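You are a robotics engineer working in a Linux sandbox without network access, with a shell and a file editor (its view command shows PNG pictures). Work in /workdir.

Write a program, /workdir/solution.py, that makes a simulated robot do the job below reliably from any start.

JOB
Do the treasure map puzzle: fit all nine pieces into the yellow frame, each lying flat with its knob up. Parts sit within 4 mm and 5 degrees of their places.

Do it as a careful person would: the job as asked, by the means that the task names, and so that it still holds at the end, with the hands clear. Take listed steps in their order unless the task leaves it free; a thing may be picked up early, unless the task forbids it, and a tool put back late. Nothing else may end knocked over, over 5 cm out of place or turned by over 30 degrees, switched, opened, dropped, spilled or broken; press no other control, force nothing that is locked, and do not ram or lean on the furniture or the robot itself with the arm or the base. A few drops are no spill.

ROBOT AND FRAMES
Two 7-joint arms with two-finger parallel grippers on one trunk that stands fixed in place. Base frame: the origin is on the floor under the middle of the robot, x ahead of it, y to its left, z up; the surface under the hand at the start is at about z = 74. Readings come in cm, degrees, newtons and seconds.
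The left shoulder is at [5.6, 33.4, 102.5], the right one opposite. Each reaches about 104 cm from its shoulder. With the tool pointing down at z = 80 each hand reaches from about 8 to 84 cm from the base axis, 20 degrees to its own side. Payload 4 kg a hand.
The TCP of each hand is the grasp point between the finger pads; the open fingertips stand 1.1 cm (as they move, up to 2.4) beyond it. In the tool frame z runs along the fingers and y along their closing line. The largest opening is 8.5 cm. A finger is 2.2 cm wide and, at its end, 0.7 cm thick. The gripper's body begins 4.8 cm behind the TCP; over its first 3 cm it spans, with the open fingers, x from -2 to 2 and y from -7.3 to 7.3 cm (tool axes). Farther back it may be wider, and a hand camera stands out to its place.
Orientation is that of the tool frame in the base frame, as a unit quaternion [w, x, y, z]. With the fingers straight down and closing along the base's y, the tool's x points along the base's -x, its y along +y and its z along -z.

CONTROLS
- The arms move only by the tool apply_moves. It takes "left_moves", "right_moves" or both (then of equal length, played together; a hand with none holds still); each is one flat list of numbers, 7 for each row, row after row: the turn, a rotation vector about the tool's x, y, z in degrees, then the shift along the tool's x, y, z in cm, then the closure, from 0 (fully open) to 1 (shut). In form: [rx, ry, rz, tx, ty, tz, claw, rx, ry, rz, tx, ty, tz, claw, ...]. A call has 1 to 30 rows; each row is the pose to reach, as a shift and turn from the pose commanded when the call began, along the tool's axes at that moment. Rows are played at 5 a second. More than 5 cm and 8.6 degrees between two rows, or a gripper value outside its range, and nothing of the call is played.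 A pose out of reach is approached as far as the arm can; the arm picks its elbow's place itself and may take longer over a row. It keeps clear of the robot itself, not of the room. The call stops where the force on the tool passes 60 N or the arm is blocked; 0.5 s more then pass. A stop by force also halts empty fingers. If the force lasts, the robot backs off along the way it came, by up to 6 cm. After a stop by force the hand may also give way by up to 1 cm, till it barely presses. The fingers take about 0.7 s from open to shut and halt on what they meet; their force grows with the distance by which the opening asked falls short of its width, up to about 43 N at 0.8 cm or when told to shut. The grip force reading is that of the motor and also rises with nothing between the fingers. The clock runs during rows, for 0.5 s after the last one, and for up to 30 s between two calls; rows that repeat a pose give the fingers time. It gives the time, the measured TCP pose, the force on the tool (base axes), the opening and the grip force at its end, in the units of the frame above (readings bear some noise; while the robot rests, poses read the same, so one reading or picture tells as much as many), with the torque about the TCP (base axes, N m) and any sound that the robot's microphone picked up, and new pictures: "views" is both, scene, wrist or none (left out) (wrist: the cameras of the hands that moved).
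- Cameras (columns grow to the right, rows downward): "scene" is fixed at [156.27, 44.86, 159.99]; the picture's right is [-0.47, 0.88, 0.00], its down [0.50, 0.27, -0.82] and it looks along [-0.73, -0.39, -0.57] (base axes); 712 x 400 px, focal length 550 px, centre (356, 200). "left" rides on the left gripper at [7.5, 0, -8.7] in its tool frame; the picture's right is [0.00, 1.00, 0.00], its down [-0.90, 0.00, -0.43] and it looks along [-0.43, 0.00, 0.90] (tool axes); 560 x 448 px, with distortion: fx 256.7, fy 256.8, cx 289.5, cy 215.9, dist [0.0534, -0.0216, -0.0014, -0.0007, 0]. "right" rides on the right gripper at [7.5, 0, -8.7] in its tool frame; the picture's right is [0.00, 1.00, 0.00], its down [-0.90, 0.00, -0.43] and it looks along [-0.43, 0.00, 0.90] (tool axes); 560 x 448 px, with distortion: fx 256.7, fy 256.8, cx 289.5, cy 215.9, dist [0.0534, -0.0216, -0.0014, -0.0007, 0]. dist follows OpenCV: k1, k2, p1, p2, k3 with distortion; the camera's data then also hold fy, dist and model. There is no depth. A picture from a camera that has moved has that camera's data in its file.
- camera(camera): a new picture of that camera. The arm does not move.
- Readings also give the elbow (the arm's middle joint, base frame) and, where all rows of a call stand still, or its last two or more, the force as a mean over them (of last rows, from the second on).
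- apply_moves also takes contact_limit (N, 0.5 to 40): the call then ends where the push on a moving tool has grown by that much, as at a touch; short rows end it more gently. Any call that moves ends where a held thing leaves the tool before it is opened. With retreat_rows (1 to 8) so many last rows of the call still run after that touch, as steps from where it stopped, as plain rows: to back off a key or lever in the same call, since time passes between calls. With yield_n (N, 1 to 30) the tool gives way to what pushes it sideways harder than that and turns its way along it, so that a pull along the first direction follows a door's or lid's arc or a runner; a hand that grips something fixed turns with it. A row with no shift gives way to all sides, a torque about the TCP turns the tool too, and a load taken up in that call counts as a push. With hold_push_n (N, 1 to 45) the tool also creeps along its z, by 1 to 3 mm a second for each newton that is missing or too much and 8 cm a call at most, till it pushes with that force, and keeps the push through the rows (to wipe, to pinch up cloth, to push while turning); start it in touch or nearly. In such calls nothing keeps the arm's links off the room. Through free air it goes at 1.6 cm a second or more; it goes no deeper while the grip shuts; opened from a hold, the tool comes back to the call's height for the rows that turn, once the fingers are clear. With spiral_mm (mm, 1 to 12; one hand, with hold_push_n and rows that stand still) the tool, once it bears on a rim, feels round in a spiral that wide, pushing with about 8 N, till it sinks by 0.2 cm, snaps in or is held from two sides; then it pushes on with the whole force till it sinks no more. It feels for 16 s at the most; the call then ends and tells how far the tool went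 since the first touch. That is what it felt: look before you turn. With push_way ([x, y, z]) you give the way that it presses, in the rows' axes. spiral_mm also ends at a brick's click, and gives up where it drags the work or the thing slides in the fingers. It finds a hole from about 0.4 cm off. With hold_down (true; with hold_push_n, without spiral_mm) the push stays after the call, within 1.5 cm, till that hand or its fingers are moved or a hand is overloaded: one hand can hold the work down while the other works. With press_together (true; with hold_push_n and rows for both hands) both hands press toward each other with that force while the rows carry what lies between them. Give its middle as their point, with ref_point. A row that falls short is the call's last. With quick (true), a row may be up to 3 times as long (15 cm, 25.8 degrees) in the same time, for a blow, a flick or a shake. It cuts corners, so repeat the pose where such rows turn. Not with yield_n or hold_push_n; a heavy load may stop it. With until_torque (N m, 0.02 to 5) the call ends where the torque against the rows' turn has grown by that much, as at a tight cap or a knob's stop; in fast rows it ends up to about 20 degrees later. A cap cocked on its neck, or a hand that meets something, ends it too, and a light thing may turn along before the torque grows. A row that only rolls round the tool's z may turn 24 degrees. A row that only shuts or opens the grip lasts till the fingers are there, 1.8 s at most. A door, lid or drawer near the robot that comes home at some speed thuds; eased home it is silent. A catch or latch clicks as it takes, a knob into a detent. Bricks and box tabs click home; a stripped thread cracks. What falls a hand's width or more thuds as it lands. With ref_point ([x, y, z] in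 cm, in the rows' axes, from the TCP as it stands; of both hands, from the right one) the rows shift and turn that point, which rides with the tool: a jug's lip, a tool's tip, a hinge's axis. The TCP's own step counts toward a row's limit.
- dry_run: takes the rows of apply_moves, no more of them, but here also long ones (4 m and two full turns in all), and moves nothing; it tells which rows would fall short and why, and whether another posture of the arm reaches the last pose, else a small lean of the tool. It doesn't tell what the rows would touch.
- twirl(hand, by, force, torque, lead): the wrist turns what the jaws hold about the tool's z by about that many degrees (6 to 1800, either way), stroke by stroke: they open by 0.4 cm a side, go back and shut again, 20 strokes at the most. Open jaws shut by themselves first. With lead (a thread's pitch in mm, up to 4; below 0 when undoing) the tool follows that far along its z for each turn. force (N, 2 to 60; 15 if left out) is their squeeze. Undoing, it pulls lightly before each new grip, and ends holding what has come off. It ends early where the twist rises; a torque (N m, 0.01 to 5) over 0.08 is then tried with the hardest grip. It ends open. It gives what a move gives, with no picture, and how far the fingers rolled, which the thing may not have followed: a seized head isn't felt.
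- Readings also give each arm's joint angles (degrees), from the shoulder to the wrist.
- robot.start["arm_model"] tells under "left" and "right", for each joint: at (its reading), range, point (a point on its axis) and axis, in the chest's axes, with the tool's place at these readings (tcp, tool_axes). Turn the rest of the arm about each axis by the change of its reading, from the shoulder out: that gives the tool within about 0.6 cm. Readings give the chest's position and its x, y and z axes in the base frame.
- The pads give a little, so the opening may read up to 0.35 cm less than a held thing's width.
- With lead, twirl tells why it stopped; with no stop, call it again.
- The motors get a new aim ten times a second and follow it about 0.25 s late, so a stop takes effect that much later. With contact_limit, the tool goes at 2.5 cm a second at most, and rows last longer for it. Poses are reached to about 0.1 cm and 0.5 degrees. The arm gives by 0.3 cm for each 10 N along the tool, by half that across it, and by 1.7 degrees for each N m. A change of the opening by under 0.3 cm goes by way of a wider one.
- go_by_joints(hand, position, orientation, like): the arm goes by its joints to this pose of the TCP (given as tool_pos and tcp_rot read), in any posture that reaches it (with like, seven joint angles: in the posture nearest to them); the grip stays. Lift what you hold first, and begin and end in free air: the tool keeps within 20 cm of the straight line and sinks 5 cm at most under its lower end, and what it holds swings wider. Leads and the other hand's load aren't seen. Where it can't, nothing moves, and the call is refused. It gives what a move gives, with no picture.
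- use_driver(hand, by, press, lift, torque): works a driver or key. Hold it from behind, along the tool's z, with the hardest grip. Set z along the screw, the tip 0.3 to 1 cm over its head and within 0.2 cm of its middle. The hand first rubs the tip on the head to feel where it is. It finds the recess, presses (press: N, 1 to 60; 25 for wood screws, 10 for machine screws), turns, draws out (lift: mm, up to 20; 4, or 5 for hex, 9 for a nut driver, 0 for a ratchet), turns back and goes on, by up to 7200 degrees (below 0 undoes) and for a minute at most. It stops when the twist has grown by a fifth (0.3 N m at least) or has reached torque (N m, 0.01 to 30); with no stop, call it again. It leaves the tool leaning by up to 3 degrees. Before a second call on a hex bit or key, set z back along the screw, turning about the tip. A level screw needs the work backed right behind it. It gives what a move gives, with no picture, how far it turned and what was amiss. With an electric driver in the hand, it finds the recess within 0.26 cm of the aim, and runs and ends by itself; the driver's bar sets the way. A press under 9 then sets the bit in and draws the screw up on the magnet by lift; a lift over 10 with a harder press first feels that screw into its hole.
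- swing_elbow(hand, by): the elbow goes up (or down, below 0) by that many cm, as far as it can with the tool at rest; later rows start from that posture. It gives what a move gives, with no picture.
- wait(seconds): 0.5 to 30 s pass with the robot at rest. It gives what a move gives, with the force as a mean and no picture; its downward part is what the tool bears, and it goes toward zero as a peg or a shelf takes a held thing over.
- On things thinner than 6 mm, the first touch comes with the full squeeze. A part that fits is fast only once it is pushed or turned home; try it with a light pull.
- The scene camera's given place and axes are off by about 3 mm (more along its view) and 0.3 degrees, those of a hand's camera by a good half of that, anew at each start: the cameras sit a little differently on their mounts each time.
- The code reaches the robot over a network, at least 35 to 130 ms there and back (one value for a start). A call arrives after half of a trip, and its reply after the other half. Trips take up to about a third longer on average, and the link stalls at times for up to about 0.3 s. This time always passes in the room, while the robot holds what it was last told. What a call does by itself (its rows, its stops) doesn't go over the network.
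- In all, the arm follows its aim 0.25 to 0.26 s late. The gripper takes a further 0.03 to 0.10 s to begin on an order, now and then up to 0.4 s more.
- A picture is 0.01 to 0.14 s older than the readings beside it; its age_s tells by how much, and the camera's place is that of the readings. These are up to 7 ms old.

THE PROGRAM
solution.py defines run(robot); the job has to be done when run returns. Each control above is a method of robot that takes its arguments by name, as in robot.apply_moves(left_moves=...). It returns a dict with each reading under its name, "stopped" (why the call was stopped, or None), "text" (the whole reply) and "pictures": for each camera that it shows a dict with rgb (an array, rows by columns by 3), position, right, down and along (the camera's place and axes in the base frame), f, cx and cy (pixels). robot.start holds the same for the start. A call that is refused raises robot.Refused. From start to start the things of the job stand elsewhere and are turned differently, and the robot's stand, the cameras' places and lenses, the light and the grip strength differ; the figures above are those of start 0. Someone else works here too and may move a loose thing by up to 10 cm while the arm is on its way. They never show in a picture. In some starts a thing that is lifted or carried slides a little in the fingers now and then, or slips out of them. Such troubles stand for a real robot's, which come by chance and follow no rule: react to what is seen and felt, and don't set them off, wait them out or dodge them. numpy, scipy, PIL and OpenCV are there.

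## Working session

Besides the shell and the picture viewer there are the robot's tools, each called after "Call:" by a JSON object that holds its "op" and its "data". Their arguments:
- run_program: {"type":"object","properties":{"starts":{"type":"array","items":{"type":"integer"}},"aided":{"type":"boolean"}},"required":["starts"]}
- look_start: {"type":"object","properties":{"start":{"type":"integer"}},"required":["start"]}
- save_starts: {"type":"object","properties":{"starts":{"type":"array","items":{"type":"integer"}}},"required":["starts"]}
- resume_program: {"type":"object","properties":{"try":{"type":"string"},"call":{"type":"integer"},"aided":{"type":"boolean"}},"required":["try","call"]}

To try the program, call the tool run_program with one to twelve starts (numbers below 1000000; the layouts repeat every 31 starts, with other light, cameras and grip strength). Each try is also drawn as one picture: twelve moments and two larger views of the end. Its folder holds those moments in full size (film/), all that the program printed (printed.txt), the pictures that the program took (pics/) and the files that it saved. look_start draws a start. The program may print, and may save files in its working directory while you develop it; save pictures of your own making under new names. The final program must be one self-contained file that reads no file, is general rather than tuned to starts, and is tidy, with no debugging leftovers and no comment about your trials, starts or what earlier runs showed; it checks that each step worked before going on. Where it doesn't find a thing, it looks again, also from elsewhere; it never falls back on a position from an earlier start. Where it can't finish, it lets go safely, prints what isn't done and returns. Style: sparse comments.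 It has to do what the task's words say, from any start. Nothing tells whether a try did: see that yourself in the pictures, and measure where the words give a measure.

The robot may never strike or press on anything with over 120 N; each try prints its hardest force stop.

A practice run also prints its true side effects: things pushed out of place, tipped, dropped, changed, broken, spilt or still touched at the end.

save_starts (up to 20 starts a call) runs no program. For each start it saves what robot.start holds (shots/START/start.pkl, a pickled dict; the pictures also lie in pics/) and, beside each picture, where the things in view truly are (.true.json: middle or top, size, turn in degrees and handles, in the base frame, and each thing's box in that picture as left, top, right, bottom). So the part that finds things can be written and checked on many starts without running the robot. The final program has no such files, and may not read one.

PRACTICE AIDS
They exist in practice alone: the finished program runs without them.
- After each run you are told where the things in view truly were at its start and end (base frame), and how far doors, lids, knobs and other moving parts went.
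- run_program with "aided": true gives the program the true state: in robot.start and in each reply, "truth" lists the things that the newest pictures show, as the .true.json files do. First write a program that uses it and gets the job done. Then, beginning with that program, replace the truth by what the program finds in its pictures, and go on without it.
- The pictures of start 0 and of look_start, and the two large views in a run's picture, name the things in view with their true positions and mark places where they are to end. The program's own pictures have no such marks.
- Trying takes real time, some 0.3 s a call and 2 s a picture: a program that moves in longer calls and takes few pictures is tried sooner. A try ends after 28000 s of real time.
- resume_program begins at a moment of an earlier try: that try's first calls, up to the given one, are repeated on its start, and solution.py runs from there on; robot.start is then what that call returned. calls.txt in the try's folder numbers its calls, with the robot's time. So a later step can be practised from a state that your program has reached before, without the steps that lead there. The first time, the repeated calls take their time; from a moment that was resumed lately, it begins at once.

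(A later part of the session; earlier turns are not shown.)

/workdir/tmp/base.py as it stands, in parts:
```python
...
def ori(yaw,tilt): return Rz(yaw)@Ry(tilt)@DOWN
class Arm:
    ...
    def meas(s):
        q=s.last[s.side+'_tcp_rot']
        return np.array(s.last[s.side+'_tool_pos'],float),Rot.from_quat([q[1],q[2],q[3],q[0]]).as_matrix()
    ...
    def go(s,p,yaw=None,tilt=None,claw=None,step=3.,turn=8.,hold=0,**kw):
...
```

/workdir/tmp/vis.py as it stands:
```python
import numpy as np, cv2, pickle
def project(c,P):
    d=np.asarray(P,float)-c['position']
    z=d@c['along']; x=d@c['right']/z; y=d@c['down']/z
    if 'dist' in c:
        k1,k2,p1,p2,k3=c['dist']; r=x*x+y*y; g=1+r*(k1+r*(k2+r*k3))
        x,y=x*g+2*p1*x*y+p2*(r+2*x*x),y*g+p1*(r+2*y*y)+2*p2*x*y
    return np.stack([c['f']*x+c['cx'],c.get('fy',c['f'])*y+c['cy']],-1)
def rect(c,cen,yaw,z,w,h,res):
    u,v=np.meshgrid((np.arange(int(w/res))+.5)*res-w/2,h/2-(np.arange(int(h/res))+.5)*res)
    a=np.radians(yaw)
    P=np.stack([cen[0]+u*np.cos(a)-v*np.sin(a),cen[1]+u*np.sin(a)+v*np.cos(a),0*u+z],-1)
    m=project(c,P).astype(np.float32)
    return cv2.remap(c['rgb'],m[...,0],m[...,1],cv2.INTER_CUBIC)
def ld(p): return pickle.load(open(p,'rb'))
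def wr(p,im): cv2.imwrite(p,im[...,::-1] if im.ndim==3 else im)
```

Call:
{"op": "run_program", "data": {"starts": [14], "aided": true}}

```text
start 14: the program ran to its end; ended at 221 s after 146 calls; force stops 0; side effects: none; picture: runs/006_start14/film.png
truly, at the start (base frame, cm): puzzle frame middle [54.7, -13.5, 74.7], turned -89.0 degrees; puzzle piece middle [52.9, -43.6, 76.0], turned 0.0 degrees; puzzle piece middle [63.3, 7.0, 76.0], turned -127.0 degrees; puzzle piece middle [53.0, 7.3, 76.0], turned 88.0 degrees; puzzle piece middle [51.9, -35.7, 76.0], turned -113.0 degrees; puzzle piece middle [51.1, -51.5, 76.0], turned -88.0 degrees; puzzle piece middle [63.2, 17.0, 76.0], turned 48.0 degrees; puzzle piece middle [61.8, -33.3, 76.0], turned -11.0 degrees; puzzle piece middle [64.0, 27.5, 76.0], turned 129.0 degrees; puzzle piece middle [53.9, 17.7, 76.0], turned -152.0 degrees; puzzle tray middle [58.4, 17.2, 74.7], turned -92.0 degrees; spare puzzle tray middle [57.4, -41.6, 74.7], turned -90.0 degrees; sponge middle [77.0, 25.0, 75.6]; tumbler middle [78.0, 0.0, 78.6], turned -90.0 degrees; clear game tray middle [84.0, -23.5, 75.3], turned -85.0 degrees
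truly, at the end (base frame, cm): puzzle frame middle [54.7, -13.5, 74.7], turned -89.0 degrees; puzzle piece middle [50.0, -7.9, 75.9], turned -89.0 degrees; puzzle piece middle [50.4, -13.4, 75.9], turned -89.0 degrees; puzzle piece middle [50.0, -19.1, 75.9], turned -88.0 degrees; puzzle piece middle [54.6, -7.4, 75.9], turned -89.0 degrees; puzzle piece middle [54.4, -13.4, 75.9], turned -89.0 degrees; puzzle piece middle [54.5, -19.6, 75.9], turned -89.0 degrees; puzzle piece middle [59.2, -7.8, 75.9], turned -89.0 degrees; puzzle piece middle [58.7, -13.3, 75.9], turned -89.0 degrees; puzzle piece middle [59.3, -19.0, 75.9], turned -89.0 degrees; spare puzzle tray middle [57.4, -41.6, 74.7], turned -90.0 degrees; tumbler middle [78.0, 0.0, 78.6], turned -90.0 degrees; puzzle tray middle [58.4, 17.2, 74.7], turned -92.0 degrees; clear game tray middle [84.0, -23.5, 75.3], turned -85.0 degrees
truly, parts that move: game box lid turns from 0 (shut) to 150 (open) degrees: -0 at the start, -0 to -0 on the way, -0 at the end
1.8 err [-0.05 -0.01 -0.06] [ 0.33  0.05 -0.03] [-24.6, 67.6, -49.7, 65.1, 28.5, 67.8, 94.3] [-0.8, -0.1, 0.2] 3.86 202.5
down fix left [63.84 27.81 78.28] yaw 70 tilt 20 st 61.8 err [0.02 0.07 0.01] [-0.14  0.13 -0.02] [-24.9, 67.9, -50.0, 64.7, 28.2, 68.1, 94.7] [0.6, 0.9, 0.4] 3.86 203.3
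down fix left [63.84 27.81 78.28] yaw 70 tilt 20 st 61.8 err [ 0.06 -0.01  0.11] [-0.07  0.19 -0.13] [-24.7, 67.8, -49.9, 64.7, 28.2, 68.1, 94.7] [0.4, -0.4, 1.2] 3.86 204.1
down fix left [63.84 27.81 78.28] yaw 70 tilt 20 st 61.8 err [-0.08 -0.11 -0.04] [ 0.17 -0.36 -0.12] [-24.8, 67.4, -49.8, 65.7, 28.5, 67.1, 94.3] [-0.9, 0.6, 0.1] 3.86 204.9
grip left [63.84 27.81 78.28] yaw 70 tilt 20 st 61.8 err [0.05 0.05 0.01] [-0.07  0.1   0.31] [-24.8, 67.7, -49.8, 64.9, 28.1, 67.8, 94.3] [0.9, 0.3, 1.6] 1.19 206.1
22.9
lift left [63.84 27.81 81.78] yaw 70 tilt 20 st 62.2 err [ 0.03  0.14 -0.12] [-0.07  0.19 -0.13] [-24.9, 65.2, -50.7, 63.5, 26.8, 71.4, 94.7] [-0.5, -0.1, -0.7] 1.19 207.3
over left [ 58.66 -13.65  81.78] yaw 212.0 tilt 20 st 68.6 err [-0.06 -0.2  -0.03] [ 0.01 -0.02  0.08] [56.7, 65.7, 21.3, 42.6, 0.4, 69.8, -80.4] [-0.1, -0.4, 0.1] 1.19 212.2
hover left [ 58.66 -13.65  79.18] yaw 212.0 tilt 20 st 68.4 err [0.05 0.02 0.01] [-0.05 -0.13 -0.08] [56.8, 67.1, 21.3, 44.3, 0.3, 66.6, -80.9] [-0.6, 0.5, -0.3] 1.19 213.2
hover fix left [ 58.66 -13.65  79.18] yaw 212.0 tilt 20 st 68.4 err [0.07 0.04 0.04] [ 0.06 -0.1  -0.06] [56.8, 67.1, 21.2, 44.3, 0.3, 66.7, -80.9] [0.7, 0.0, -0.3] 1.19 214.0
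hover fix left [ 58.66 -13.65  79.18] yaw 212.0 tilt 20 st 68.4 err [-0.02 -0.04 -0.06] [ 0.06 -0.1  -0.06] [56.9, 67.2, 21.3, 44.4, 0.3, 66.6, -81.0] [-0.3, 0.5, -0.1] 1.19 214.8
hover fix left [ 58.66 -13.65  79.18] yaw 212.0 tilt 20 st 68.4 err [-0.01 -0.04 -0.04] [ 0.06 -0.1  -0.06] [56.9, 67.2, 21.2, 44.4, 0.3, 66.6, -81.0] [0.8, 0.2, -1.0] 1.19 215.6
seat left [ 58.66 -13.65  78.28] yaw 212.0 tilt 20 st 68.3 err [-0.03  0.01 -0.01] [0.08 0.35 0.46] [56.5, 68.1, 21.1, 43.6, 0.1, 66.8, -81.2] [-0.7, -0.2, 0.7] 1.19 217.0
[{'name': 'puzzle piece', 'centre': [58.7, -13.2, 76.0], 'size': [5.9, 6.0, 2.5], 'yaw': -89.0, 'tilt': 1, 'foot_top_z': [74.7, 77.3]}] [ 58.72 -13.31]
open left [ 58.66 -13.65  78.28] yaw 212.0 tilt 20 st 68.3 err [ 0.05  0.06 -0.04] [-0.36  0.13 -0.1 ] [56.6, 67.6, 21.0, 45.1, 0.1, 65.2, -80.8] [-0.5, -0.4, 0.2] 3.3 218.3
[{'name': 'puzzle piece', 'centre': [58.7, -13.3, 75.9], 'size': [5.9, 6.0, 2.5], 'yaw': -89.0, 'tilt': 0, 'foot_top_z': [74.7, 77.2]}]
```

```bash
cd /workdir/runs/006_start14; cut -c1-210 printed.txt | sed 's/\[[-0-9., ]*\] yaw/yaw/' | head -75; grep -E "^seat|^\[" printed.txt | cut -c1-200 | tail -15
```

```text
cal right yaw -180 tilt 25 st 38.1 err [-0.09  0.03 -0.08] [-0.07 -0.18  0.34] [44.8, 26.8, 16.6, 120.4, 24.0, 13.1, -53.3] [-1.7, -0.5, -0.5] 8.53 10.9
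cal right yaw -120 tilt 10 st 47.6 err [ 0.09 -0.09  0.15] [-0.04  0.19 -0.17] [-4.1, 37.8, -35.4, 99.5, 22.5, 42.1, 20.1] [-0.4, 1.0, 0.5] 8.53 13.5
cal right yaw -220 tilt 20 st 47.6 err [0.03 0.05 0.05] [ 0.08 -0.26  0.  ] [44.8, 34.3, 14.7, 101.3, 17.1, 40.2, -85.6] [-0.1, 0.5, -0.4] 8.53 17.2
piece 0 4 [ 51.18 -51.52] [ 54.51 -13.43] (np.float64(1.138099336770018), 0, -180, -181.0)
pre right yaw -180 tilt 0 st 49.9 err [-0.12 -0.16 -0.13] [ 0.11  0.23 -0.34] [-32.6, 40.6, -15.7, 95.2, 14.0, 46.4, 10.5] [-0.1, 0.1, -0.2] 3.89 20.6
down right yaw -180 tilt 0 st 49.3 err [ 0.04  0.15 -0.01] [-0.34 -0.11  0.23] [-31.0, 44.2, -14.0, 97.1, 15.5, 40.5, 9.1] [-0.5, -0.2, 0.0] 3.89 21.9
down fix right yaw -180 tilt 0 st 49.3 err [ 0.05 -0.03  0.06] [0.11 0.23 0.23] [-31.5, 44.4, -14.3, 96.4, 15.2, 41.2, 9.7] [-0.4, 0.3, 0.3] 3.89 22.7
down fix right yaw -180 tilt 0 st 49.3 err [ 0.06 -0.03  0.09] [ 0.34 -0.34 -0.34] [-31.9, 44.3, -14.5, 96.8, 14.9, 40.7, 9.7] [-0.3, 0.4, 0.4] 3.89 23.5
down fix right yaw -180 tilt 0 st 49.3 err [-0.09 -0.   -0.03] [0.11 0.23 0.23] [-31.5, 44.4, -14.3, 96.8, 15.3, 40.9, 9.7] [0.1, 0.3, -0.1] 3.89 24.3
grip right yaw -180 tilt 0 st 49.3 err [0.04 0.04 0.01] [-0.34 -0.11  0.23] [-31.1, 44.2, -14.0, 97.0, 15.5, 40.5, 9.3] [0.7, -0.5, -0.2] 1.22 25.5
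23.0
lift right yaw -180 tilt 0 st 49.8 err [0.06 0.06 0.06] [ 0.11  0.11 -0.34] [-32.0, 40.9, -15.2, 95.3, 13.8, 45.8, 10.3] [0.0, -0.7, 0.3] 1.22 26.7
over right yaw -181.0 tilt 0 st 53.3 err [-0.14 -0.15 -0.08] [-0.46  0.   -0.03] [14.8, 43.8, -12.0, 88.2, 11.6, 49.3, -32.1] [0.6, -0.2, -0.3] 1.22 29.9
hover right yaw -181.0 tilt 0 st 52.8 err [-0.    0.01 -0.07] [ 0.34 -0.12 -0.03] [14.6, 46.3, -11.8, 89.2, 11.6, 45.5, -32.0] [0.1, 0.4, -0.6] 1.22 30.9
hover fix right yaw -181.0 tilt 0 st 52.8 err [ 0.05  0.03 -0.02] [ 0.12  0.23 -0.03] [14.7, 46.5, -11.8, 88.6, 11.6, 46.3, -32.0] [0.2, -0.5, -0.5] 1.22 32.0
hover fix right yaw -181.0 tilt 0 st 52.8 err [-0.05  0.09  0.  ] [-0.46  0.   -0.03] [15.3, 46.3, -11.4, 88.8, 11.9, 46.2, -32.6] [0.2, 0.1, 0.2] 1.22 32.8
hover fix right yaw -181.0 tilt 0 st 52.8 err [-0.03  0.    0.07] [ 0.46 -0.35  0.08] [14.5, 45.9, -11.9, 89.6, 11.6, 45.1, -31.9] [0.2, 0.3, 0.1] 1.22 33.6
seat right yaw -181.0 tilt 0 st 52.7 err [ 0.11 -0.01 -0.14] [-0.23 -0.11  0.08] [15.3, 47.3, -11.2, 89.0, 12.0, 44.8, -32.5] [0.3, -0.8, 1.5] 1.22 35.1
[{'name': 'puzzle piece', 'centre': [54.5, -13.4, 75.9], 'size': [7.9, 4.7, 2.5], 'yaw': -90.0, 'tilt': 0, 'foot_top_z': [74.7, 77.2]}] [ 54.43 -13.41]
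open right yaw -181.0 tilt 0 st 52.7 err [ 0.06 -0.06 -0.27] [0.23 0.23 0.08] [14.7, 47.5, -11.5, 89.2, 11.8, 44.7, -31.9] [-0.3, 0.4, 0.7] 3.28 36.3
[{'name': 'puzzle piece', 'centre': [54.5, -13.4, 75.9], 'size': [7.9, 4.7, 2.5], 'yaw': -89.0, 'tilt': 0, 'foot_top_z': [74.7, 77.2]}]
piece 1 0 [ 52.47 -43.62] [49.94 -7.42] (np.float64(9.788777992076355), 10, -125, -214.0)
pre right yaw -125 tilt 10 st 47.0 err [-0.2  -0.01 -0.21] [ 0.03 -0.07 -0.23] [-43.9, 43.1, -37.9, 101.7, 24.0, 40.6, 51.7] [0.3, 0.0, 0.0] 3.89 40.6
down right yaw -125 tilt 10 st 46.3 err [0.05 0.08 0.2 ] [-0.05 -0.01  0.29] [-41.8, 46.8, -35.0, 102.5, 26.3, 36.1, 50.8] [0.2, 0.5, 0.0] 3.89 41.8
down fix right yaw -125 tilt 10 st 46.3 err [-0.01  0.03 -0.02] [-0.08 -0.11 -0.29] [-41.7, 46.8, -34.6, 102.8, 26.4, 35.5, 50.3] [-0.2, 0.6, 0.3] 3.89 42.6
grip right yaw -125 tilt 10 st 46.3 err [ 0.02  0.03 -0.  ] [0.31 0.06 0.16] [-41.9, 47.1, -35.0, 102.4, 26.3, 36.1, 50.9] [-0.2, -0.6, 0.5] 1.19 43.8
22.5
lift right yaw -125 tilt 10 st 46.8 err [ 0.07 -0.16  0.11] [0.31 0.06 0.16] [-43.8, 43.7, -37.7, 100.9, 23.8, 41.0, 52.5] [-0.1, 0.0, 0.0] 1.19 45.0
over right yaw -214.0 tilt 10 st 49.6 err [-0.01  0.16 -0.46] [-0.43 -0.07 -0.13] [43.0, 40.4, 10.3, 96.6, 4.8, 40.2, -73.1] [-1.0, -0.3, -0.8] 1.19 48.2
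hover right yaw -214.0 tilt 10 st 49.2 err [ 0.08 -0.01 -0.03] [ 0.21  0.1  -0.06] [42.1, 42.4, 9.7, 97.6, 4.3, 36.9, -72.5] [0.0, 0.2, -0.5] 1.19 49.2
hover fix right yaw -214.0 tilt 10 st 49.2 err [ 0.01 -0.02  0.11] [-0.26 -0.24 -0.  ] [42.7, 42.4, 10.2, 97.7, 4.6, 37.0, -73.0] [0.9, -0.5, 0.1] 1.19 50.1
hover fix right yaw -214.0 tilt 10 st 49.2 err [-0.    0.01 -0.05] [ 0.21  0.1  -0.06] [42.2, 42.4, 9.7, 97.7, 4.3, 36.8, -72.5] [0.8, -0.2, -0.9] 1.19 50.9
hover fix right yaw -214.0 tilt 10 st 49.2 err [0.01 0.01 0.07] [ 0.21  0.1  -0.06] [42.2, 42.3, 9.7, 97.7, 4.3, 36.9, -72.5] [0.8, 0.4, 0.3] 1.19 51.7
seat right yaw -214.0 tilt 10 st 49.0 err [ 0.01 -0.04 -0.01] [-0.37  0.15 -0.14] [42.6, 43.5, 10.1, 97.6, 4.4, 36.2, -73.0] [1.7, 0.8, 0.9] 1.19 53.1
[{'name': 'puzzle piece', 'centre': [50.0, -7.9, 76.1], 'size': [7.1, 4.8, 2.5], 'yaw': -89.0, 'tilt': 0, 'foot_top_z': [74.8, 77.3]}] [49.97 -7.85]
open right yaw -214.0 tilt 10 st 49.0 err [-0.05 -0.1  -0.1 ] [-0.05 -0.3   0.16] [42.7, 43.3, 10.2, 98.5, 4.6, 34.9, -73.0] [-0.7, 0.4, 0.4] 3.26 54.3
[{'name': 'puzzle piece', 'centre': [49.9, -8.0, 75.9], 'size': [7.1, 4.8, 2.5], 'yaw': -90.0, 'tilt': 0, 'foot_top_z': [74.7, 77.2]}]
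piece 2 3 [ 51.97 -35.55] [54.62 -7.16] (np.float64(0.029562931193378758), 20, -180, -156.0)
pre right yaw -180 tilt 20 st 36.0 err [-0.05 -0.04 -0.03] [0.09 0.19 0.13] [-11.6, 29.7, -9.5, 123.2, 22.5, 8.3, -17.4] [0.1, 0.3, 0.1] 3.88 58.4
down right yaw -180 tilt 20 st 35.2 err [0.14 0.03 0.02] [-0.36 -0.04  0.05] [-5.6, 35.2, -2.0, 124.7, 23.2, 0.1, -18.9] [0.3, 0.2, -0.8] 3.88 59.6
down fix right yaw -180 tilt 20 st 35.2 err [ 0.02 -0.02 -0.03] [ 0.31 -0.17 -0.41] [-6.6, 35.2, -2.7, 125.1, 23.1, -0.4, -18.9] [-0.2, 0.2, -0.2] 3.88 60.4
down fix right yaw -180 tilt 20 st 35.2 err [-0.02 -0.01  0.08] [0.09 0.3  0.13] [-6.9, 35.1, -3.2, 124.7, 23.3, 0.6, -18.7] [-0.3, 0.3, -0.1] 3.88 61.2
down fix right yaw -180 tilt 20 st 35.2 err [-0.05  0.02 -0.04] [-0.36 -0.04  0.05] [-5.4, 35.1, -1.8, 125.1, 23.2, -0.2, -18.9] [-0.5, 0.0, 0.2] 3.88 62.0
grip right yaw -180 tilt 20 st 35.2 err [ 0.    0.02 -0.  ] [ 0.34 -0.15  0.06] [-6.9, 35.2, -3.1, 125.1, 23.4, -0.4, -18.7] [0.0, 0.6, 0.1] 1.18 63.3
23.5
lift right yaw -180 tilt 20 st 35.9 err [ 0.03 -0.02  0.1 ] [-0.13 -0.15  0.09] [-10.1, 30.0, -7.7, 123.7, 22.6, 6.9, -17.9] [0.0, -0.5, -0.3] 1.18 64.5
over right yaw -156.0 tilt 20 st 44.7 err [ 0.03 -0.06 -0.16] [-0.04  0.22 -0.09] [22.5, 37.6, -9.2, 106.4, 24.2, 17.9, -26.7] [-0.1, 0.4, -0.6] 1.18 67.1
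hover right yaw -156.0 tilt 20 st 44.3 err [0.01 0.11 0.06] [-0.06 -0.27 -0.11] [25.0, 40.1, -6.0, 107.4, 25.0, 13.7, -28.4] [0.0, 1.0, -0.1] 1.18 68.3
hover fix right yaw -156.0 tilt 20 st 44.3 err [ 0.01 -0.05 -0.01] [-0.08 -0.15 -0.1 ] [24.7, 40.2, -6.1, 107.5, 25.1, 13.6, -28.2] [-0.8, 0.2, 0.0] 1.18 69.1
hover fix right yaw -156.0 tilt 20 st 44.3 err [-0.01  0.08  0.04] [ 0.11  0.6  -0.04] [23.7, 40.4, -7.4, 106.8, 24.7, 14.7, -27.6] [-0.6, 0.2, -0.2] 1.18 69.9
hover fix right yaw -156.0 tilt 20 st 44.3 err [ 0.06 -0.1  -0.03] [-0.04 -0.17  0.38] [24.2, 40.3, -6.6, 107.5, 25.2, 13.5, -27.7] [0.5, 0.6, 1.0] 1.18 70.8
seat right yaw -156.0 tilt 20 st 44.2 err [-0.04 -0.07 -0.11] [-0.04 -0.26 -0.22] [25.6, 41.3, -4.8, 107.9, 25.2, 11.9, -28.8] [0.6, -2.6, 1.2] 1.18 72.2
[{'name': 'puzzle piece', 'centre': [54.7, -7.4, 76.0], 'size': [6.3, 6.6, 2.5], 'yaw': -88.0, 'tilt': 0, 'foot_top_z': [74.7, 77.2]}] [54.62 -7.33]
open right yaw -156.0 tilt 20 st 44.2 err [-0.06  0.06 -0.16] [0.3  0.16 0.09] [24.9, 41.5, -5.7, 107.7, 25.2, 12.0, -28.2] [-0.1, -0.2, 0.1] 3.27 73.4
[{'name': 'puzzle piece', 'centre': [54.6, -7.4, 75.9], 'size': [6.3, 6.6, 2.5], 'yaw': -88.0, 'tilt': 0, 'foot_top_z': [74.7, 77.2]}]
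piece 3 6 [ 61.5  -33.12] [59.33 -7.43] (np.float64(5.9858600674299325), 0, -130, -208.0)
pre right yaw -130 tilt 0 st 56.5 err [-0.12  0.01  0.1 ] [ 0.16  0.2  -0.1 ] [-16.3, 49.9, -29.9, 79.8, 26.8, 57.5, 30.7] [0.4, -1.6, 0.2] 3.91 77.3
down right yaw -130 tilt 0 st 55.9 err [-0.02  0.02 -0.02] [ 0.01  0.26 -0.1 ] [-15.4, 53.3, -28.1, 81.2, 28.3, 52.7, 29.5] [-0.5, -0.4, -0.2] 3.91 78.5
grip right yaw -130 tilt 0 st 55.9 err [ 0.   -0.03  0.01] [-0.42 -0.19 -0.1 ] [-15.1, 53.1, -27.8, 81.6, 28.6, 52.3, 29.1] [-0.1, -0.1, -0.2] 1.21 79.7
22.7
lift right yaw -130 tilt 0 st 56.4 err [ 0.   -0.03 -0.01] [ 0.4  -0.32  0.41] [-16.3, 50.2, -29.5, 80.5, 26.8, 56.0, 31.2] [0.0, -0.1, 0.0] 1.21 80.9
over right yaw -208.0 tilt 0 st 60.0 err [0.27 0.1  0.15] [-0.44  0.11 -0.02] [21.7, 51.4, -8.0, 70.1, 7.6, 59.2, -58.6] [-0.1, -0.8, -0.9] 1.21 83.7
hover right yaw -208.0 tilt 0 st 59.6 err [-0.22 -0.09 -0.1 ] [ 0.28  0.17 -0.02] [21.2, 52.9, -8.0, 72.9, 7.4, 54.7, -58.4] [0.4, -0.5, 0.3] 1.21 84.9
hover fix right yaw -208.0 tilt 0 st 59.6 err [ 0.08 -0.02 -0.1 ] [-0.06 -0.22  0.09] [21.7, 53.2, -7.7, 72.3, 7.7, 54.9, -58.7] [-0.3, -0.6, 0.4] 1.21 85.7
hover fix right yaw -208.0 tilt 0 st 59.6 err [-0.09 -0.02  0.04] [-0.06 -0.22 -0.02] [21.7, 52.9, -7.7, 72.7, 7.7, 54.8, -58.8] [0.0, -0.1, 0.1] 1.21 86.5
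hover fix right yaw -208.0 tilt 0 st 59.6 err [ 0.    0.03 -0.02] [ 0.17  0.67 -0.02] [21.4, 53.5, -8.0, 71.5, 7.3, 56.0, -58.3] [0.1, -0.6, 0.9] 1.21 87.3
STOP stopped in row 4 (right hand): the force on the tool changed by as much as was asked; the commanded pose now lies on the row's line, as far along as the tool got
seat right yaw -208.0 tilt 0 st 59.5 err [0.04 0.04 0.46] [-0.17 -0.19 -0.02] [21.8, 53.5, -7.5, 72.4, 7.6, 54.6, -58.7] [-0.7, 0.0, 0.4] 1.21 88.8
[{'name': 'puzzle piece', 'centre': [59.3, -7.8, 76.5], 'size': [7.3, 4.9, 2.5], 'yaw': -89.0, 'tilt': 0, 'foot_top_z': [75.3, 77.8]}] [59.21 -7.76]
open right yaw -208.0 tilt 0 st 59.5 err [0.04 0.04 0.46] [-0.17 -0.19 -0.02] [21.8, 53.5, -7.5, 72.4, 7.6, 54.6, -58.7] [0.3, 0.2, 0.3] 3.31 90.1
[{'name': 'puzzle piece', 'centre': [59.2, -7.8, 75.9], 'size': [7.3, 4.9, 2.5], 'yaw': -89.0, 'tilt': 0, 'foot_top_z': [74.7, 77.2]}]
cal left yaw 180 tilt 25 st 53.6 err [-0.17  0.05  0.1 ] [-0.04  0.29 -0.36] [61.4, 41.6, 12.4, 88.0, 18.8, 37.3, -66.4] [0.4, -0.4, 0.2] 8.5 105.6
cal left yaw 120 tilt 10 st 59.0 err [ 0.08  0.   -0.02] [-0.2  -0.48  0.05] [29.3, 47.7, -23.2, 74.1, 18.3, 51.6, 5.8] [-0.4, 0.7, -0.3] 8.5 108.3
cal left yaw 220 tilt 20 st 63.3 err [-0.08 -0.09 -0.1 ] [0.17 0.32 0.2 ] [60.0, 53.3, 16.6, 61.7, 7.2, 66.8, -92.8] [-0.2, 0.5, -1.1] 8.5 111.9
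piece 4 1 [62.96  7.3 ] [ 50.02 -13.35] (np.float64(2.031029355726969), 10, 125, 163.0)
seat left [ 49.75 -13.26  78.2 ] yaw 163.0 tilt 10 st 59.4 err [ 0.03 -0.01 -0.12] [-0.    0.15  0.15] [45.7, 54.1, -6.6, 72.8, 15.0, 45.8, -42.1] [0.4, -0.1, 0.7] 1.15 129.0
[{'name': 'puzzle piece', 'centre': [50.4, -13.4, 76.0], 'size': [6.4, 5.6, 2.5], 'yaw': -89.0, 'tilt': 0, 'foot_top_z': [74.7, 77.2]}] [ 50.48 -13.38]
[{'name': 'puzzle piece', 'centre': [50.4, -13.4, 75.9], 'size': [6.4, 5.6, 2.5], 'yaw': -90.0, 'tilt': 0, 'foot_top_z': [74.7, 77.2]}]
seat left [ 50.32 -19.07  78.28] yaw 53.0 tilt 20 st 67.0 err [0.02 0.04 0.15] [ 0.59 -0.28  0.  ] [25.0, 74.6, -54.8, 47.1, 35.3, 69.5, 69.5] [-0.6, -0.5, -0.2] 1.22 150.1
[{'name': 'puzzle piece', 'centre': [50.0, -19.1, 76.2], 'size': [7.4, 4.5, 2.5], 'yaw': -88.0, 'tilt': 4, 'foot_top_z': [74.6, 77.7]}] [ 50.04 -19.16]
[{'name': 'puzzle piece', 'centre': [50.0, -19.1, 75.9], 'size': [7.4, 4.5, 2.5], 'yaw': -88.0, 'tilt': 0, 'foot_top_z': [74.7, 77.2]}]
seat left [ 54.62 -19.4   78.2 ] yaw 78.0 tilt 10 st 68.8 err [-0.04  0.04 -0.04] [ 0.05  0.06 -0.31] [32.5, 72.1, -40.1, 40.6, 31.6, 69.2, 46.5] [-0.4, -0.4, -0.3] 1.17 174.1
[{'name': 'puzzle piece', 'centre': [54.5, -19.5, 76.0], 'size': [6.5, 6.7, 2.5], 'yaw': -89.0, 'tilt': 0, 'foot_top_z': [74.8, 77.3]}] [ 54.56 -19.57]
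[{'name': 'puzzle piece', 'centre': [54.5, -19.5, 75.9], 'size': [6.5, 6.7, 2.5], 'yaw': -89.0, 'tilt': 0, 'foot_top_z': [74.7, 77.2]}]
seat left [ 58.81 -19.35  78.28] yaw 178.0 tilt 20 st 67.2 err [-0.05 -0.06  0.41] [-0.08 -0.03  0.47] [53.2, 65.0, 6.7, 48.4, 11.2, 54.1, -55.1] [0.1, 0.1, -1.2] 1.19 194.8
[{'name': 'puzzle piece', 'centre': [59.3, -19.0, 76.5], 'size': [7.5, 5.0, 2.5], 'yaw': -88.0, 'tilt': 0, 'foot_top_z': [75.2, 77.7]}] [ 59.33 -18.94]
[{'name': 'puzzle piece', 'centre': [59.3, -19.0, 75.9], 'size': [7.5, 5.0, 2.5], 'yaw': -89.0, 'tilt': 0, 'foot_top_z': [74.7, 77.2]}]
seat left [ 58.66 -13.65  78.28] yaw 212.0 tilt 20 st 68.3 err [-0.03  0.01 -0.01] [0.08 0.35 0.46] [56.5, 68.1, 21.1, 43.6, 0.1, 66.8, -81.2] [-0.7, -0.2, 0.7] 1.19 217.0
[{'name': 'puzzle piece', 'centre': [58.7, -13.2, 76.0], 'size': [5.9, 6.0, 2.5], 'yaw': -89.0, 'tilt': 1, 'foot_top_z': [74.7, 77.3]}] [ 58.72 -13.31]
[{'name': 'puzzle piece', 'centre': [58.7, -13.3, 75.9], 'size': [5.9, 6.0, 2.5], 'yaw': -89.0, 'tilt': 0, 'foot_top_z': [74.7, 77.2]}]
```

```bash
cd /workdir; python3 -c "
import sys; sys.path.insert(0,'tmp')
from vis import *
g=lambda n:list(ld(f'runs/006_start14/{n}.pkl')['pictures'].values())[0]['rgb']
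wr('tmp/a.jpg',np.vstack([np.hstack([g(f'p{n}_{s}')[40:400,60:500] for s in ('0pre','1lift','2hover','4after')]) for n in (3,7,8)]))
"
```

```text
(no output)
```

View /workdir/tmp/a.jpg

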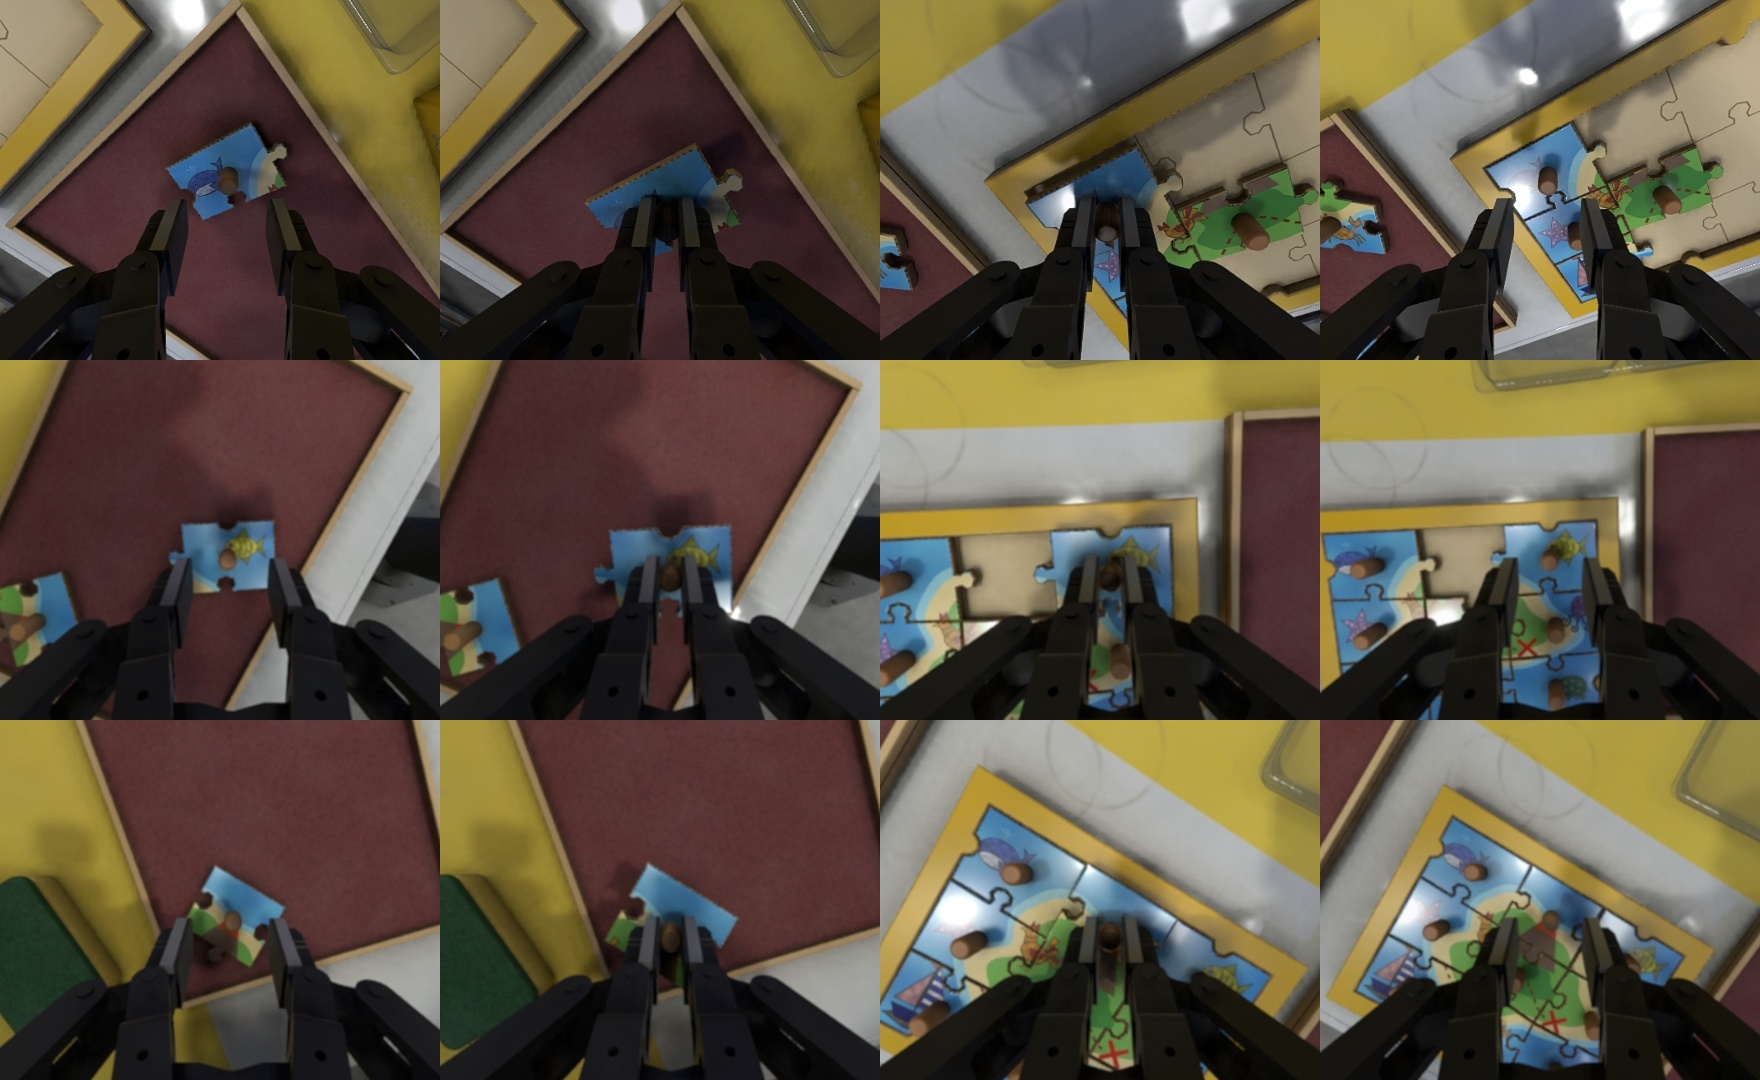

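```bash
cd /workdir; tail -8 runs/006_start14/calls.txt; cat tmp/base.py > solution.py; cat >> solution.py <<'E'
def run(robot):
    a=Arm(robot,'left'); a.yaw=212.; a.tilt=20.; a.claw=1.
    h=np.array([58.66,-13.65,78.2]); up=np.array([0,0,1.])
    rng=np.random.default_rng(0)
    def shift(d,n=1,hold=0,**kw):
        R=ori(a.yaw,a.tilt); rows=[]
        for i in list(range(1,n+1))+[n]*hold: rows+=[0,0,0]+list(R.T@d*i/n)+[a.claw]
        a.last=robot.apply_moves(left_moves=[float(x) for x in rows],**kw); return a.last
    def state(tag):
        T=a.last['truth']
        p=[x for x in T if x['name']=='puzzle piece' and x['size'][0]==5.9]; f=[x for x in T if x['name']=='puzzle frame']
        print(tag,np.round(a.meas()[0]-h,2),a.last['left_contact_force'],[(x['centre'],x['yaw'],x['tilt']) for x in p+f],'t',a.last['time'],(a.last['stopped'] or '')[:200])
    for gain in (1,.6):
        E=[]
        for k in range(5):
            t=h+up*1.5+np.r_[rng.normal(0,.5,2),0]; e=[]
            for j in range(4):
                shift((t-a.meas()[0])*(gain if j else 1)); e.append(np.linalg.norm((a.meas()[0]-t)[:2]))
            p=a.meas()[0]; shift(-up*.5,n=2); e.append(np.linalg.norm((a.meas()[0]-p)[:2]))
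            E.append(e)
        print('gain',gain,np.round(E,2).tolist())
    way=[float(x) for x in ori(212,20).T@-up]
    for method in ('spiral','circle'):
        for r,ang,dy in ((.2,0,0),(.25,100,0),(.3,225,0),(.1,45,3)):
            off=r*np.array([np.cos(np.radians(ang)),np.sin(np.radians(ang)),0])
            a.go(h+up*1.+off,212+dy); shift(h+up*.85+off-a.meas()[0]); state(f'-- {method} {r} {ang} {dy}')
            shift(-up*1.1,n=4,contact_limit=2.5); state('down')
            if a.meas()[0][2]-h[2]>.12:
                if method=='spiral':
                    shift(up*0,n=3,hold_push_n=4,spiral_mm=5,push_way=way); state('sp'); print(a.last['text'][:300])
                else:
                    R=ori(a.yaw,a.tilt); rows=[]
                    for i in range(1,31):
                        q=.3*i/30*np.array([np.cos(i*.7),np.sin(i*.7),0]) if i<28 else np.zeros(3)
                        rows+=list(R.T@up*(2*np.sin(i*.45) if i<28 else 0))+list(R.T@q)+[1]
                    a.last=robot.apply_moves(left_moves=[float(x) for x in rows],hold_push_n=2,push_way=way); state('ci')
            a.claw=.75; shift(up*0,hold=1); state('open')
            a.go(h+up*.05,212); a.claw=1; shift(up*0,hold=2); state('regrip')
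E
```

```text
139 213.2 s apply_moves
140 214.0 s apply_moves
141 214.8 s apply_moves
142 215.6 s apply_moves
143 217.0 s apply_moves
144 218.3 s apply_moves
145 219.5 s apply_moves
146 221.3 s apply_moves
```

Call:
{"op": "resume_program", "data": {"try": "runs/006_start14", "call": 139, "aided": true}}

```text
start 14: the program ran to its end; ended at 354 s after 104 calls; force stops 0; side effects: map piece8 is still touched; picture: runs/007_start14/film.png
truly, at the start (base frame, cm): puzzle frame middle [54.7, -13.5, 74.7], turned -89.0 degrees; puzzle piece middle [52.9, -43.6, 76.0], turned 0.0 degrees; puzzle piece middle [63.3, 7.0, 76.0], turned -127.0 degrees; puzzle piece middle [53.0, 7.3, 76.0], turned 88.0 degrees; puzzle piece middle [51.9, -35.7, 76.0], turned -113.0 degrees; puzzle piece middle [51.1, -51.5, 76.0], turned -88.0 degrees; puzzle piece middle [63.2, 17.0, 76.0], turned 48.0 degrees; puzzle piece middle [61.8, -33.3, 76.0], turned -11.0 degrees; puzzle piece middle [64.0, 27.5, 76.0], turned 129.0 degrees; puzzle piece middle [53.9, 17.7, 76.0], turned -152.0 degrees; puzzle tray middle [58.4, 17.2, 74.7], turned -92.0 degrees; spare puzzle tray middle [57.4, -41.6, 74.7], turned -90.0 degrees; sponge middle [77.0, 25.0, 75.6]; tumbler middle [78.0, 0.0, 78.6], turned -90.0 degrees; clear game tray middle [84.0, -23.5, 75.3], turned -85.0 degrees
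truly, at the end (base frame, cm): puzzle frame middle [55.6, -13.0, 74.7], turned -88.0 degrees; puzzle piece middle [50.8, -7.5, 75.9], turned -88.0 degrees; puzzle piece middle [51.3, -13.0, 75.9], turned -88.0 degrees; puzzle piece middle [50.9, -18.7, 75.9], turned -88.0 degrees; puzzle piece middle [55.4, -6.9, 75.9], turned -88.0 degrees; puzzle piece middle [55.3, -12.9, 75.9], turned -89.0 degrees; puzzle piece middle [55.4, -19.0, 75.9], turned -89.0 degrees; puzzle piece middle [60.0, -7.3, 75.9], turned -89.0 degrees; puzzle piece middle [59.6, -12.8, 76.0], turned -88.0 degrees; puzzle piece middle [60.2, -18.4, 75.9], turned -89.0 degrees; tumbler middle [78.0, 0.0, 78.6], turned -90.0 degrees; spare puzzle tray middle [57.4, -41.6, 74.7], turned -90.0 degrees; clear game tray middle [84.0, -23.5, 75.3], turned -85.0 degrees; puzzle tray middle [58.4, 17.2, 74.7], turned -92.0 degrees; sponge middle [77.0, 25.0, 75.6]; game box lid middle [84.9, -48.4, 77.7], turned to -0.0 degrees (shut 0.0, open 150.0)
truly, parts that move: game box lid turns from 0 (shut) to 150 (open) degrees: -0 at the start, -0 to -0 on the way, -0 at the end
.3, 0.5, 1.6] [([59.6, -12.8, 75.9], -88.0, 0), ([55.6, -13.0, 74.7], -88.0, 0)] t 317.4 
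open [ 0.16  0.07 -0.18] [-1.1, -0.1, 1.5] [([59.6, -12.8, 75.9], -88.0, 0), ([55.6, -13.0, 74.7], -88.0, 0)] t 318.6 
regrip [0.07 0.04 0.1 ] [-0.3, -0.1, 0.7] [([59.6, -12.8, 76.0], -88.0, 0), ([55.6, -13.0, 74.7], -88.0, 0)] t 321.0 
-- circle 0.25 100 0 [-0.02  0.26  0.87] [0.2, -3.1, 0.8] [([59.5, -12.6, 76.7], -88.0, 0), ([55.6, -12.9, 74.7], -88.0, 0)] t 322.6 
down [0.06 0.31 0.08] [-0.2, -1.3, 0.5] [([59.6, -12.5, 76.0], -88.0, 0), ([55.6, -12.9, 74.7], -88.0, 0)] t 324.3 stopped in row 4 (left hand): the force on the tool changed by as much as was asked; the commanded pose now lies on the row's line, as far along as the tool got
open [0.06 0.31 0.08] [-0.1, 0.7, 0.0] [([59.6, -12.5, 75.9], -88.0, 0), ([55.6, -12.9, 74.7], -88.0, 0)] t 325.5 
regrip [-0.05  0.02  0.01] [-0.7, -0.2, 0.4] [([59.6, -12.7, 76.0], -88.0, 0), ([55.6, -12.9, 74.7], -88.0, 0)] t 327.9 
-- circle 0.3 225 0 [-0.21 -0.27  0.93] [-0.5, -0.2, -0.3] [([59.4, -13.0, 76.9], -88.0, 0), ([55.6, -12.9, 74.7], -88.0, 0)] t 329.7 
down [-0.21 -0.3   0.71] [-0.5, 0.1, -0.1] [([59.5, -13.0, 76.7], -88.0, 0), ([55.6, -12.9, 74.7], -88.0, 0)] t 331.0 stopped in row 3 (left hand): the force on the tool changed by as much as was asked; the commanded pose now lies on the row's line, as far along as the tool got
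ci [-0.17 -0.21  0.44] [0.6, -0.6, -0.1] [([59.5, -12.9, 76.4], -88.0, 1), ([55.6, -13.0, 74.7], -88.0, 0)] t 337.6 
open [-0.17 -0.2   0.43] [0.1, 0.6, 0.2] [([59.5, -12.9, 75.9], -88.0, 0), ([55.6, -13.0, 74.7], -88.0, 0)] t 338.8 
regrip [-0.03 -0.02  0.14] [-0.7, -0.8, -0.2] [([59.4, -12.9, 76.0], -88.0, 0), ([55.6, -13.0, 74.7], -88.0, 0)] t 341.0 
-- circle 0.1 45 3 [0.04 0.05 0.77] [-0.6, -0.2, 0.3] [([59.5, -12.8, 76.6], -86.0, 0), ([55.6, -13.0, 74.7], -88.0, 0)] t 342.6 
down [ 0.04 -0.03  0.71] [0.4, -0.8, 1.0] [([59.5, -12.8, 76.5], -86.0, 0), ([55.6, -13.0, 74.7], -88.0, 0)] t 343.8 stopped in row 3 (left hand): the force on the tool changed by as much as was asked; the commanded pose now lies on the row's line, as far along as the tool got
ci [0.12 0.04 0.1 ] [0.8, 0.2, 0.5] [([59.6, -12.7, 76.0], -88.0, 0), ([55.6, -13.0, 74.7], -88.0, 0)] t 350.4 
open [0.13 0.03 0.03] [-0.8, 0.3, -1.0] [([59.6, -12.8, 75.9], -88.0, 0), ([55.6, -13.0, 74.7], -88.0, 0)] t 351.6 
regrip [-0.02  0.    0.02] [-1.1, -0.6, 0.9] [([59.6, -12.8, 76.0], -88.0, 0), ([55.6, -13.0, 74.7], -88.0, 0)] t 353.9
```

```bash
cd /workdir; cut -c1-330 runs/007_start14/printed.txt | grep -vE "^(left|right|chest|time)" | head -40
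```

```text
gain 1 [[0.04, 0.05, 0.04, 0.04, 0.14], [0.02, 0.03, 0.08, 0.03, 0.04], [0.1, 0.16, 0.03, 0.04, 0.13], [0.06, 0.09, 0.05, 0.07, 0.09], [0.08, 0.04, 0.02, 0.09, 0.03]]
gain 0.6 [[0.03, 0.03, 0.03, 0.03, 0.02], [0.09, 0.07, 0.06, 0.11, 0.1], [0.24, 0.04, 0.06, 0.09, 0.06], [0.07, 0.05, 0.09, 0.04, 0.03], [0.03, 0.08, 0.02, 0.07, 0.11]]
-- spiral 0.2 0 0 [0.23 0.03 0.86] [-0.2, 0.5, 0.4] [([59.0, -13.3, 76.8], -88.0, 1), ([54.6, -13.5, 74.7], -89.0, 0)] t 257.9 
down [ 0.29 -0.1   0.7 ] [-0.6, -0.1, 0.0] [([59.1, -13.4, 76.7], -88.0, 0), ([54.6, -13.5, 74.7], -89.0, 0)] t 259.1 stopped in row 3 (left hand): the force on the tool changed by as much as was asked; the commanded pose now lies on the row's line, as far along as the tool got
sp [ 0.68  0.3  -0.11] [-0.2, -0.4, 0.6] [([59.4, -13.0, 76.0], -89.0, 0), ([55.4, -13.3, 74.7], -89.0, 0)] t 273.4 stopped in row 3 (left hand): it sank and bears again, or is held from two sides; the commanded pose is now the measured one
open [ 0.68  0.3  -0.11] [0.7, 0.0, -0.6] [([59.4, -13.0, 75.9], -89.0, 0), ([55.4, -13.3, 74.7], -89.0, 0)] t 274.6 
regrip [-0.03 -0.03  0.  ] [1.0, -0.8, 1.1] [([59.3, -13.0, 76.0], -89.0, 0), ([55.4, -13.3, 74.7], -89.0, 0)] t 277.0 
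-- spiral 0.25 100 0 [-0.04  0.24  0.88] [0.6, -1.6, -0.6] [([59.3, -12.7, 76.9], -89.0, 0), ([55.4, -13.0, 74.7], -88.0, 0)] t 278.6 
down [ 0.03  0.23 -0.03] [-0.8, -0.1, -0.3] [([59.4, -12.7, 76.0], -89.0, 0), ([55.4, -13.0, 74.7], -88.0, 0)] t 280.3 stopped in row 4 (left hand): the force on the tool changed by as much as was asked; the commanded pose now lies on the row's line, as far along as the tool got
open [ 0.02  0.23 -0.03] [-0.1, -0.7, -0.6] [([59.4, -12.7, 75.9], -89.0, 0), ([55.4, -13.0, 74.7], -88.0, 0)] t 281.6 
regrip [-0.02  0.    0.  ] [-1.1, 0.3, 0.8] [([59.4, -12.8, 76.0], -88.0, 0), ([55.4, -13.0, 74.7], -88.0, 0)] t 283.9 
-- spiral 0.3 225 0 [-0.22 -0.28  0.81] [0.2, 0.0, 0.0] [([59.2, -13.1, 76.8], -88.0, 0), ([55.4, -13.0, 74.7], -88.0, 0)] t 285.6 
down [-0.09 -0.24  0.67] [-0.1, 0.2, 1.1] [([59.3, -13.1, 76.6], -88.0, 1), ([55.4, -13.0, 74.7], -88.0, 0)] t 286.7 stopped in row 3 (left hand): the force on the tool changed by as much as was asked; the commanded pose now lies on the row's line, as far along as the tool got
sp [ 0.01  0.01 -0.07] [-0.5, -0.2, 0.4] [([59.4, -12.9, 76.0], -88.0, 0), ([55.4, -13.0, 74.7], -88.0, 0)] t 294.5 stopped in row 3 (left hand): it sank and bears again, or is held from two sides; the commanded pose is now the measured one
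open [ 0.    0.01 -0.08] [0.7, 0.4, 0.5] [([59.4, -12.8, 75.9], -88.0, 0), ([55.4, -13.0, 74.7], -88.0, 0)] t 295.7 
regrip [ 0.01 -0.08 -0.01] [-0.6, 0.5, 1.1] [([59.4, -13.0, 76.0], -89.0, 0), ([55.4, -13.0, 74.7], -88.0, 0)] t 297.9 
-- spiral 0.1 45 3 [0.08 0.03 0.95] [0.8, 0.8, 0.0] [([59.5, -12.8, 77.0], -86.0, 1), ([55.4, -13.0, 74.7], -88.0, 0)] t 299.7 
down [0.08 0.07 0.58] [-0.4, -0.1, 0.0] [([59.5, -12.8, 76.6], -87.0, 1), ([55.4, -13.0, 74.7], -88.0, 0)] t 300.9 stopped in row 3 (left hand): the force on the tool changed by as much as was asked; the commanded pose now lies on the row's line, as far along as the tool got
sp [ 0.04  0.13 -0.09] [0.2, 0.1, 1.4] [([59.4, -12.7, 76.0], -88.0, 0), ([55.4, -13.0, 74.7], -88.0, 0)] t 304.5 stopped in row 3 (left hand): it sank and bears again, or is held from two sides; the commanded pose is now the measured one
open [ 0.03  0.13 -0.1 ] [0.1, 0.5, 0.0] [([59.4, -12.7, 75.9], -88.0, 0), ([55.4, -13.0, 74.7], -88.0, 0)] t 305.8 
regrip [-0.01 -0.08  0.08] [-2.2, -0.2, -0.2] [([59.5, -12.9, 76.1], -88.0, 0), ([55.4, -13.0, 74.7], -88.0, 0)] t 308.0 
-- circle 0.2 0 0 [0.17 0.09 0.88] [-0.2, 0.1, -0.7] [([59.6, -12.8, 76.9], -88.0, 3), ([55.4, -13.0, 74.7], -88.0, 0)] t 309.6 
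down [0.16 0.12 0.67] [-0.6, -0.2, 0.1] [([59.6, -12.7, 76.7], -88.0, 2), ([55.4, -13.0, 74.7], -88.0, 0)] t 310.8 stopped in row 3 (left hand): the force on the tool changed by as much as was asked; the commanded pose now lies on the row's line, as far along as the tool got
ci [ 0.17  0.08 -0.06] [-0.3, 0.5, 1.6] [([59.6, -12.8, 75.9], -88.0, 0), ([55.6, -13.0, 74.7], -88.0, 0)] t 317.4 
open [ 0.16  0.07 -0.18] [-1.1, -0.1, 1.5] [([59.6, -12.8, 75.9], -88.0, 0), ([55.6, -13.0, 74.7], -88.0, 0)] t 318.6 
regrip [0.07 0.04 0.1 ] [-0.3, -0.1, 0.7] [([59.6, -12.8, 76.0], -88.0, 0), ([55.6, -13.0, 74.7], -88.0, 0)] t 321.0 
-- circle 0.25 100 0 [-0.02  0.26  0.87] [0.2, -3.1, 0.8] [([59.5, -12.6, 76.7], -88.0, 0), ([55.6, -12.9, 74.7], -88.0, 0)] t 322.6 
down [0.06 0.31 0.08] [-0.2, -1.3, 0.5] [([59.6, -12.5, 76.0], -88.0, 0), ([55.6, -12.9, 74.7], -88.0, 0)] t 324.3 stopped in row 4 (left hand): the force on the tool changed by as much as was asked; the commanded pose now lies on the row's line, as far along as the tool got
open [0.06 0.31 0.08] [-0.1, 0.7, 0.0] [([59.6, -12.5, 75.9], -88.0, 0), ([55.6, -12.9, 74.7], -88.0, 0)] t 325.5 
regrip [-0.05  0.02  0.01] [-0.7, -0.2, 0.4] [([59.6, -12.7, 76.0], -88.0, 0), ([55.6, -12.9, 74.7], -88.0, 0)] t 327.9 
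-- circle 0.3 225 0 [-0.21 -0.27  0.93] [-0.5, -0.2, -0.3] [([59.4, -13.0, 76.9], -88.0, 0), ([55.6, -12.9, 74.7], -88.0, 0)] t 329.7 
down [-0.21 -0.3   0.71] [-0.5, 0.1, -0.1] [([59.5, -13.0, 76.7], -88.0, 0), ([55.6, -12.9, 74.7], -88.0, 0)] t 331.0 stopped in row 3 (left hand): the force on the tool changed by as much as was asked; the commanded pose now lies on the row's line, as far along as the tool got
ci [-0.17 -0.21  0.44] [0.6, -0.6, -0.1] [([59.5, -12.9, 76.4], -88.0, 1), ([55.6, -13.0, 74.7], -88.0, 0)] t 337.6 
open [-0.17 -0.2   0.43] [0.1, 0.6, 0.2] [([59.5, -12.9, 75.9], -88.0, 0), ([55.6, -13.0, 74.7], -88.0, 0)] t 338.8 
regrip [-0.03 -0.02  0.14] [-0.7, -0.8, -0.2] [([59.4, -12.9, 76.0], -88.0, 0), ([55.6, -13.0, 74.7], -88.0, 0)] t 341.0 
-- circle 0.1 45 3 [0.04 0.05 0.77] [-0.6, -0.2, 0.3] [([59.5, -12.8, 76.6], -86.0, 0), ([55.6, -13.0, 74.7], -88.0, 0)] t 342.6 
down [ 0.04 -0.03  0.71] [0.4, -0.8, 1.0] [([59.5, -12.8, 76.5], -86.0, 0), ([55.6, -13.0, 74.7], -88.0, 0)] t 343.8 stopped in row 3 (left hand): the force on the tool changed by as much as was asked; the commanded pose now lies on the row's line, as far along as the tool got
ci [0.12 0.04 0.1 ] [0.8, 0.2, 0.5] [([59.6, -12.7, 76.0], -88.0, 0), ([55.6, -13.0, 74.7], -88.0, 0)] t 350.4 
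open [0.13 0.03 0.03] [-0.8, 0.3, -1.0] [([59.6, -12.8, 75.9], -88.0, 0), ([55.6, -13.0, 74.7], -88.0, 0)] t 351.6 
regrip [-0.02  0.    0.02] [-1.1, -0.6, 0.9] [([59.6, -12.8, 76.0], -88.0, 0), ([55.6, -13.0, 74.7], -88.0, 0)] t 353.9 
```

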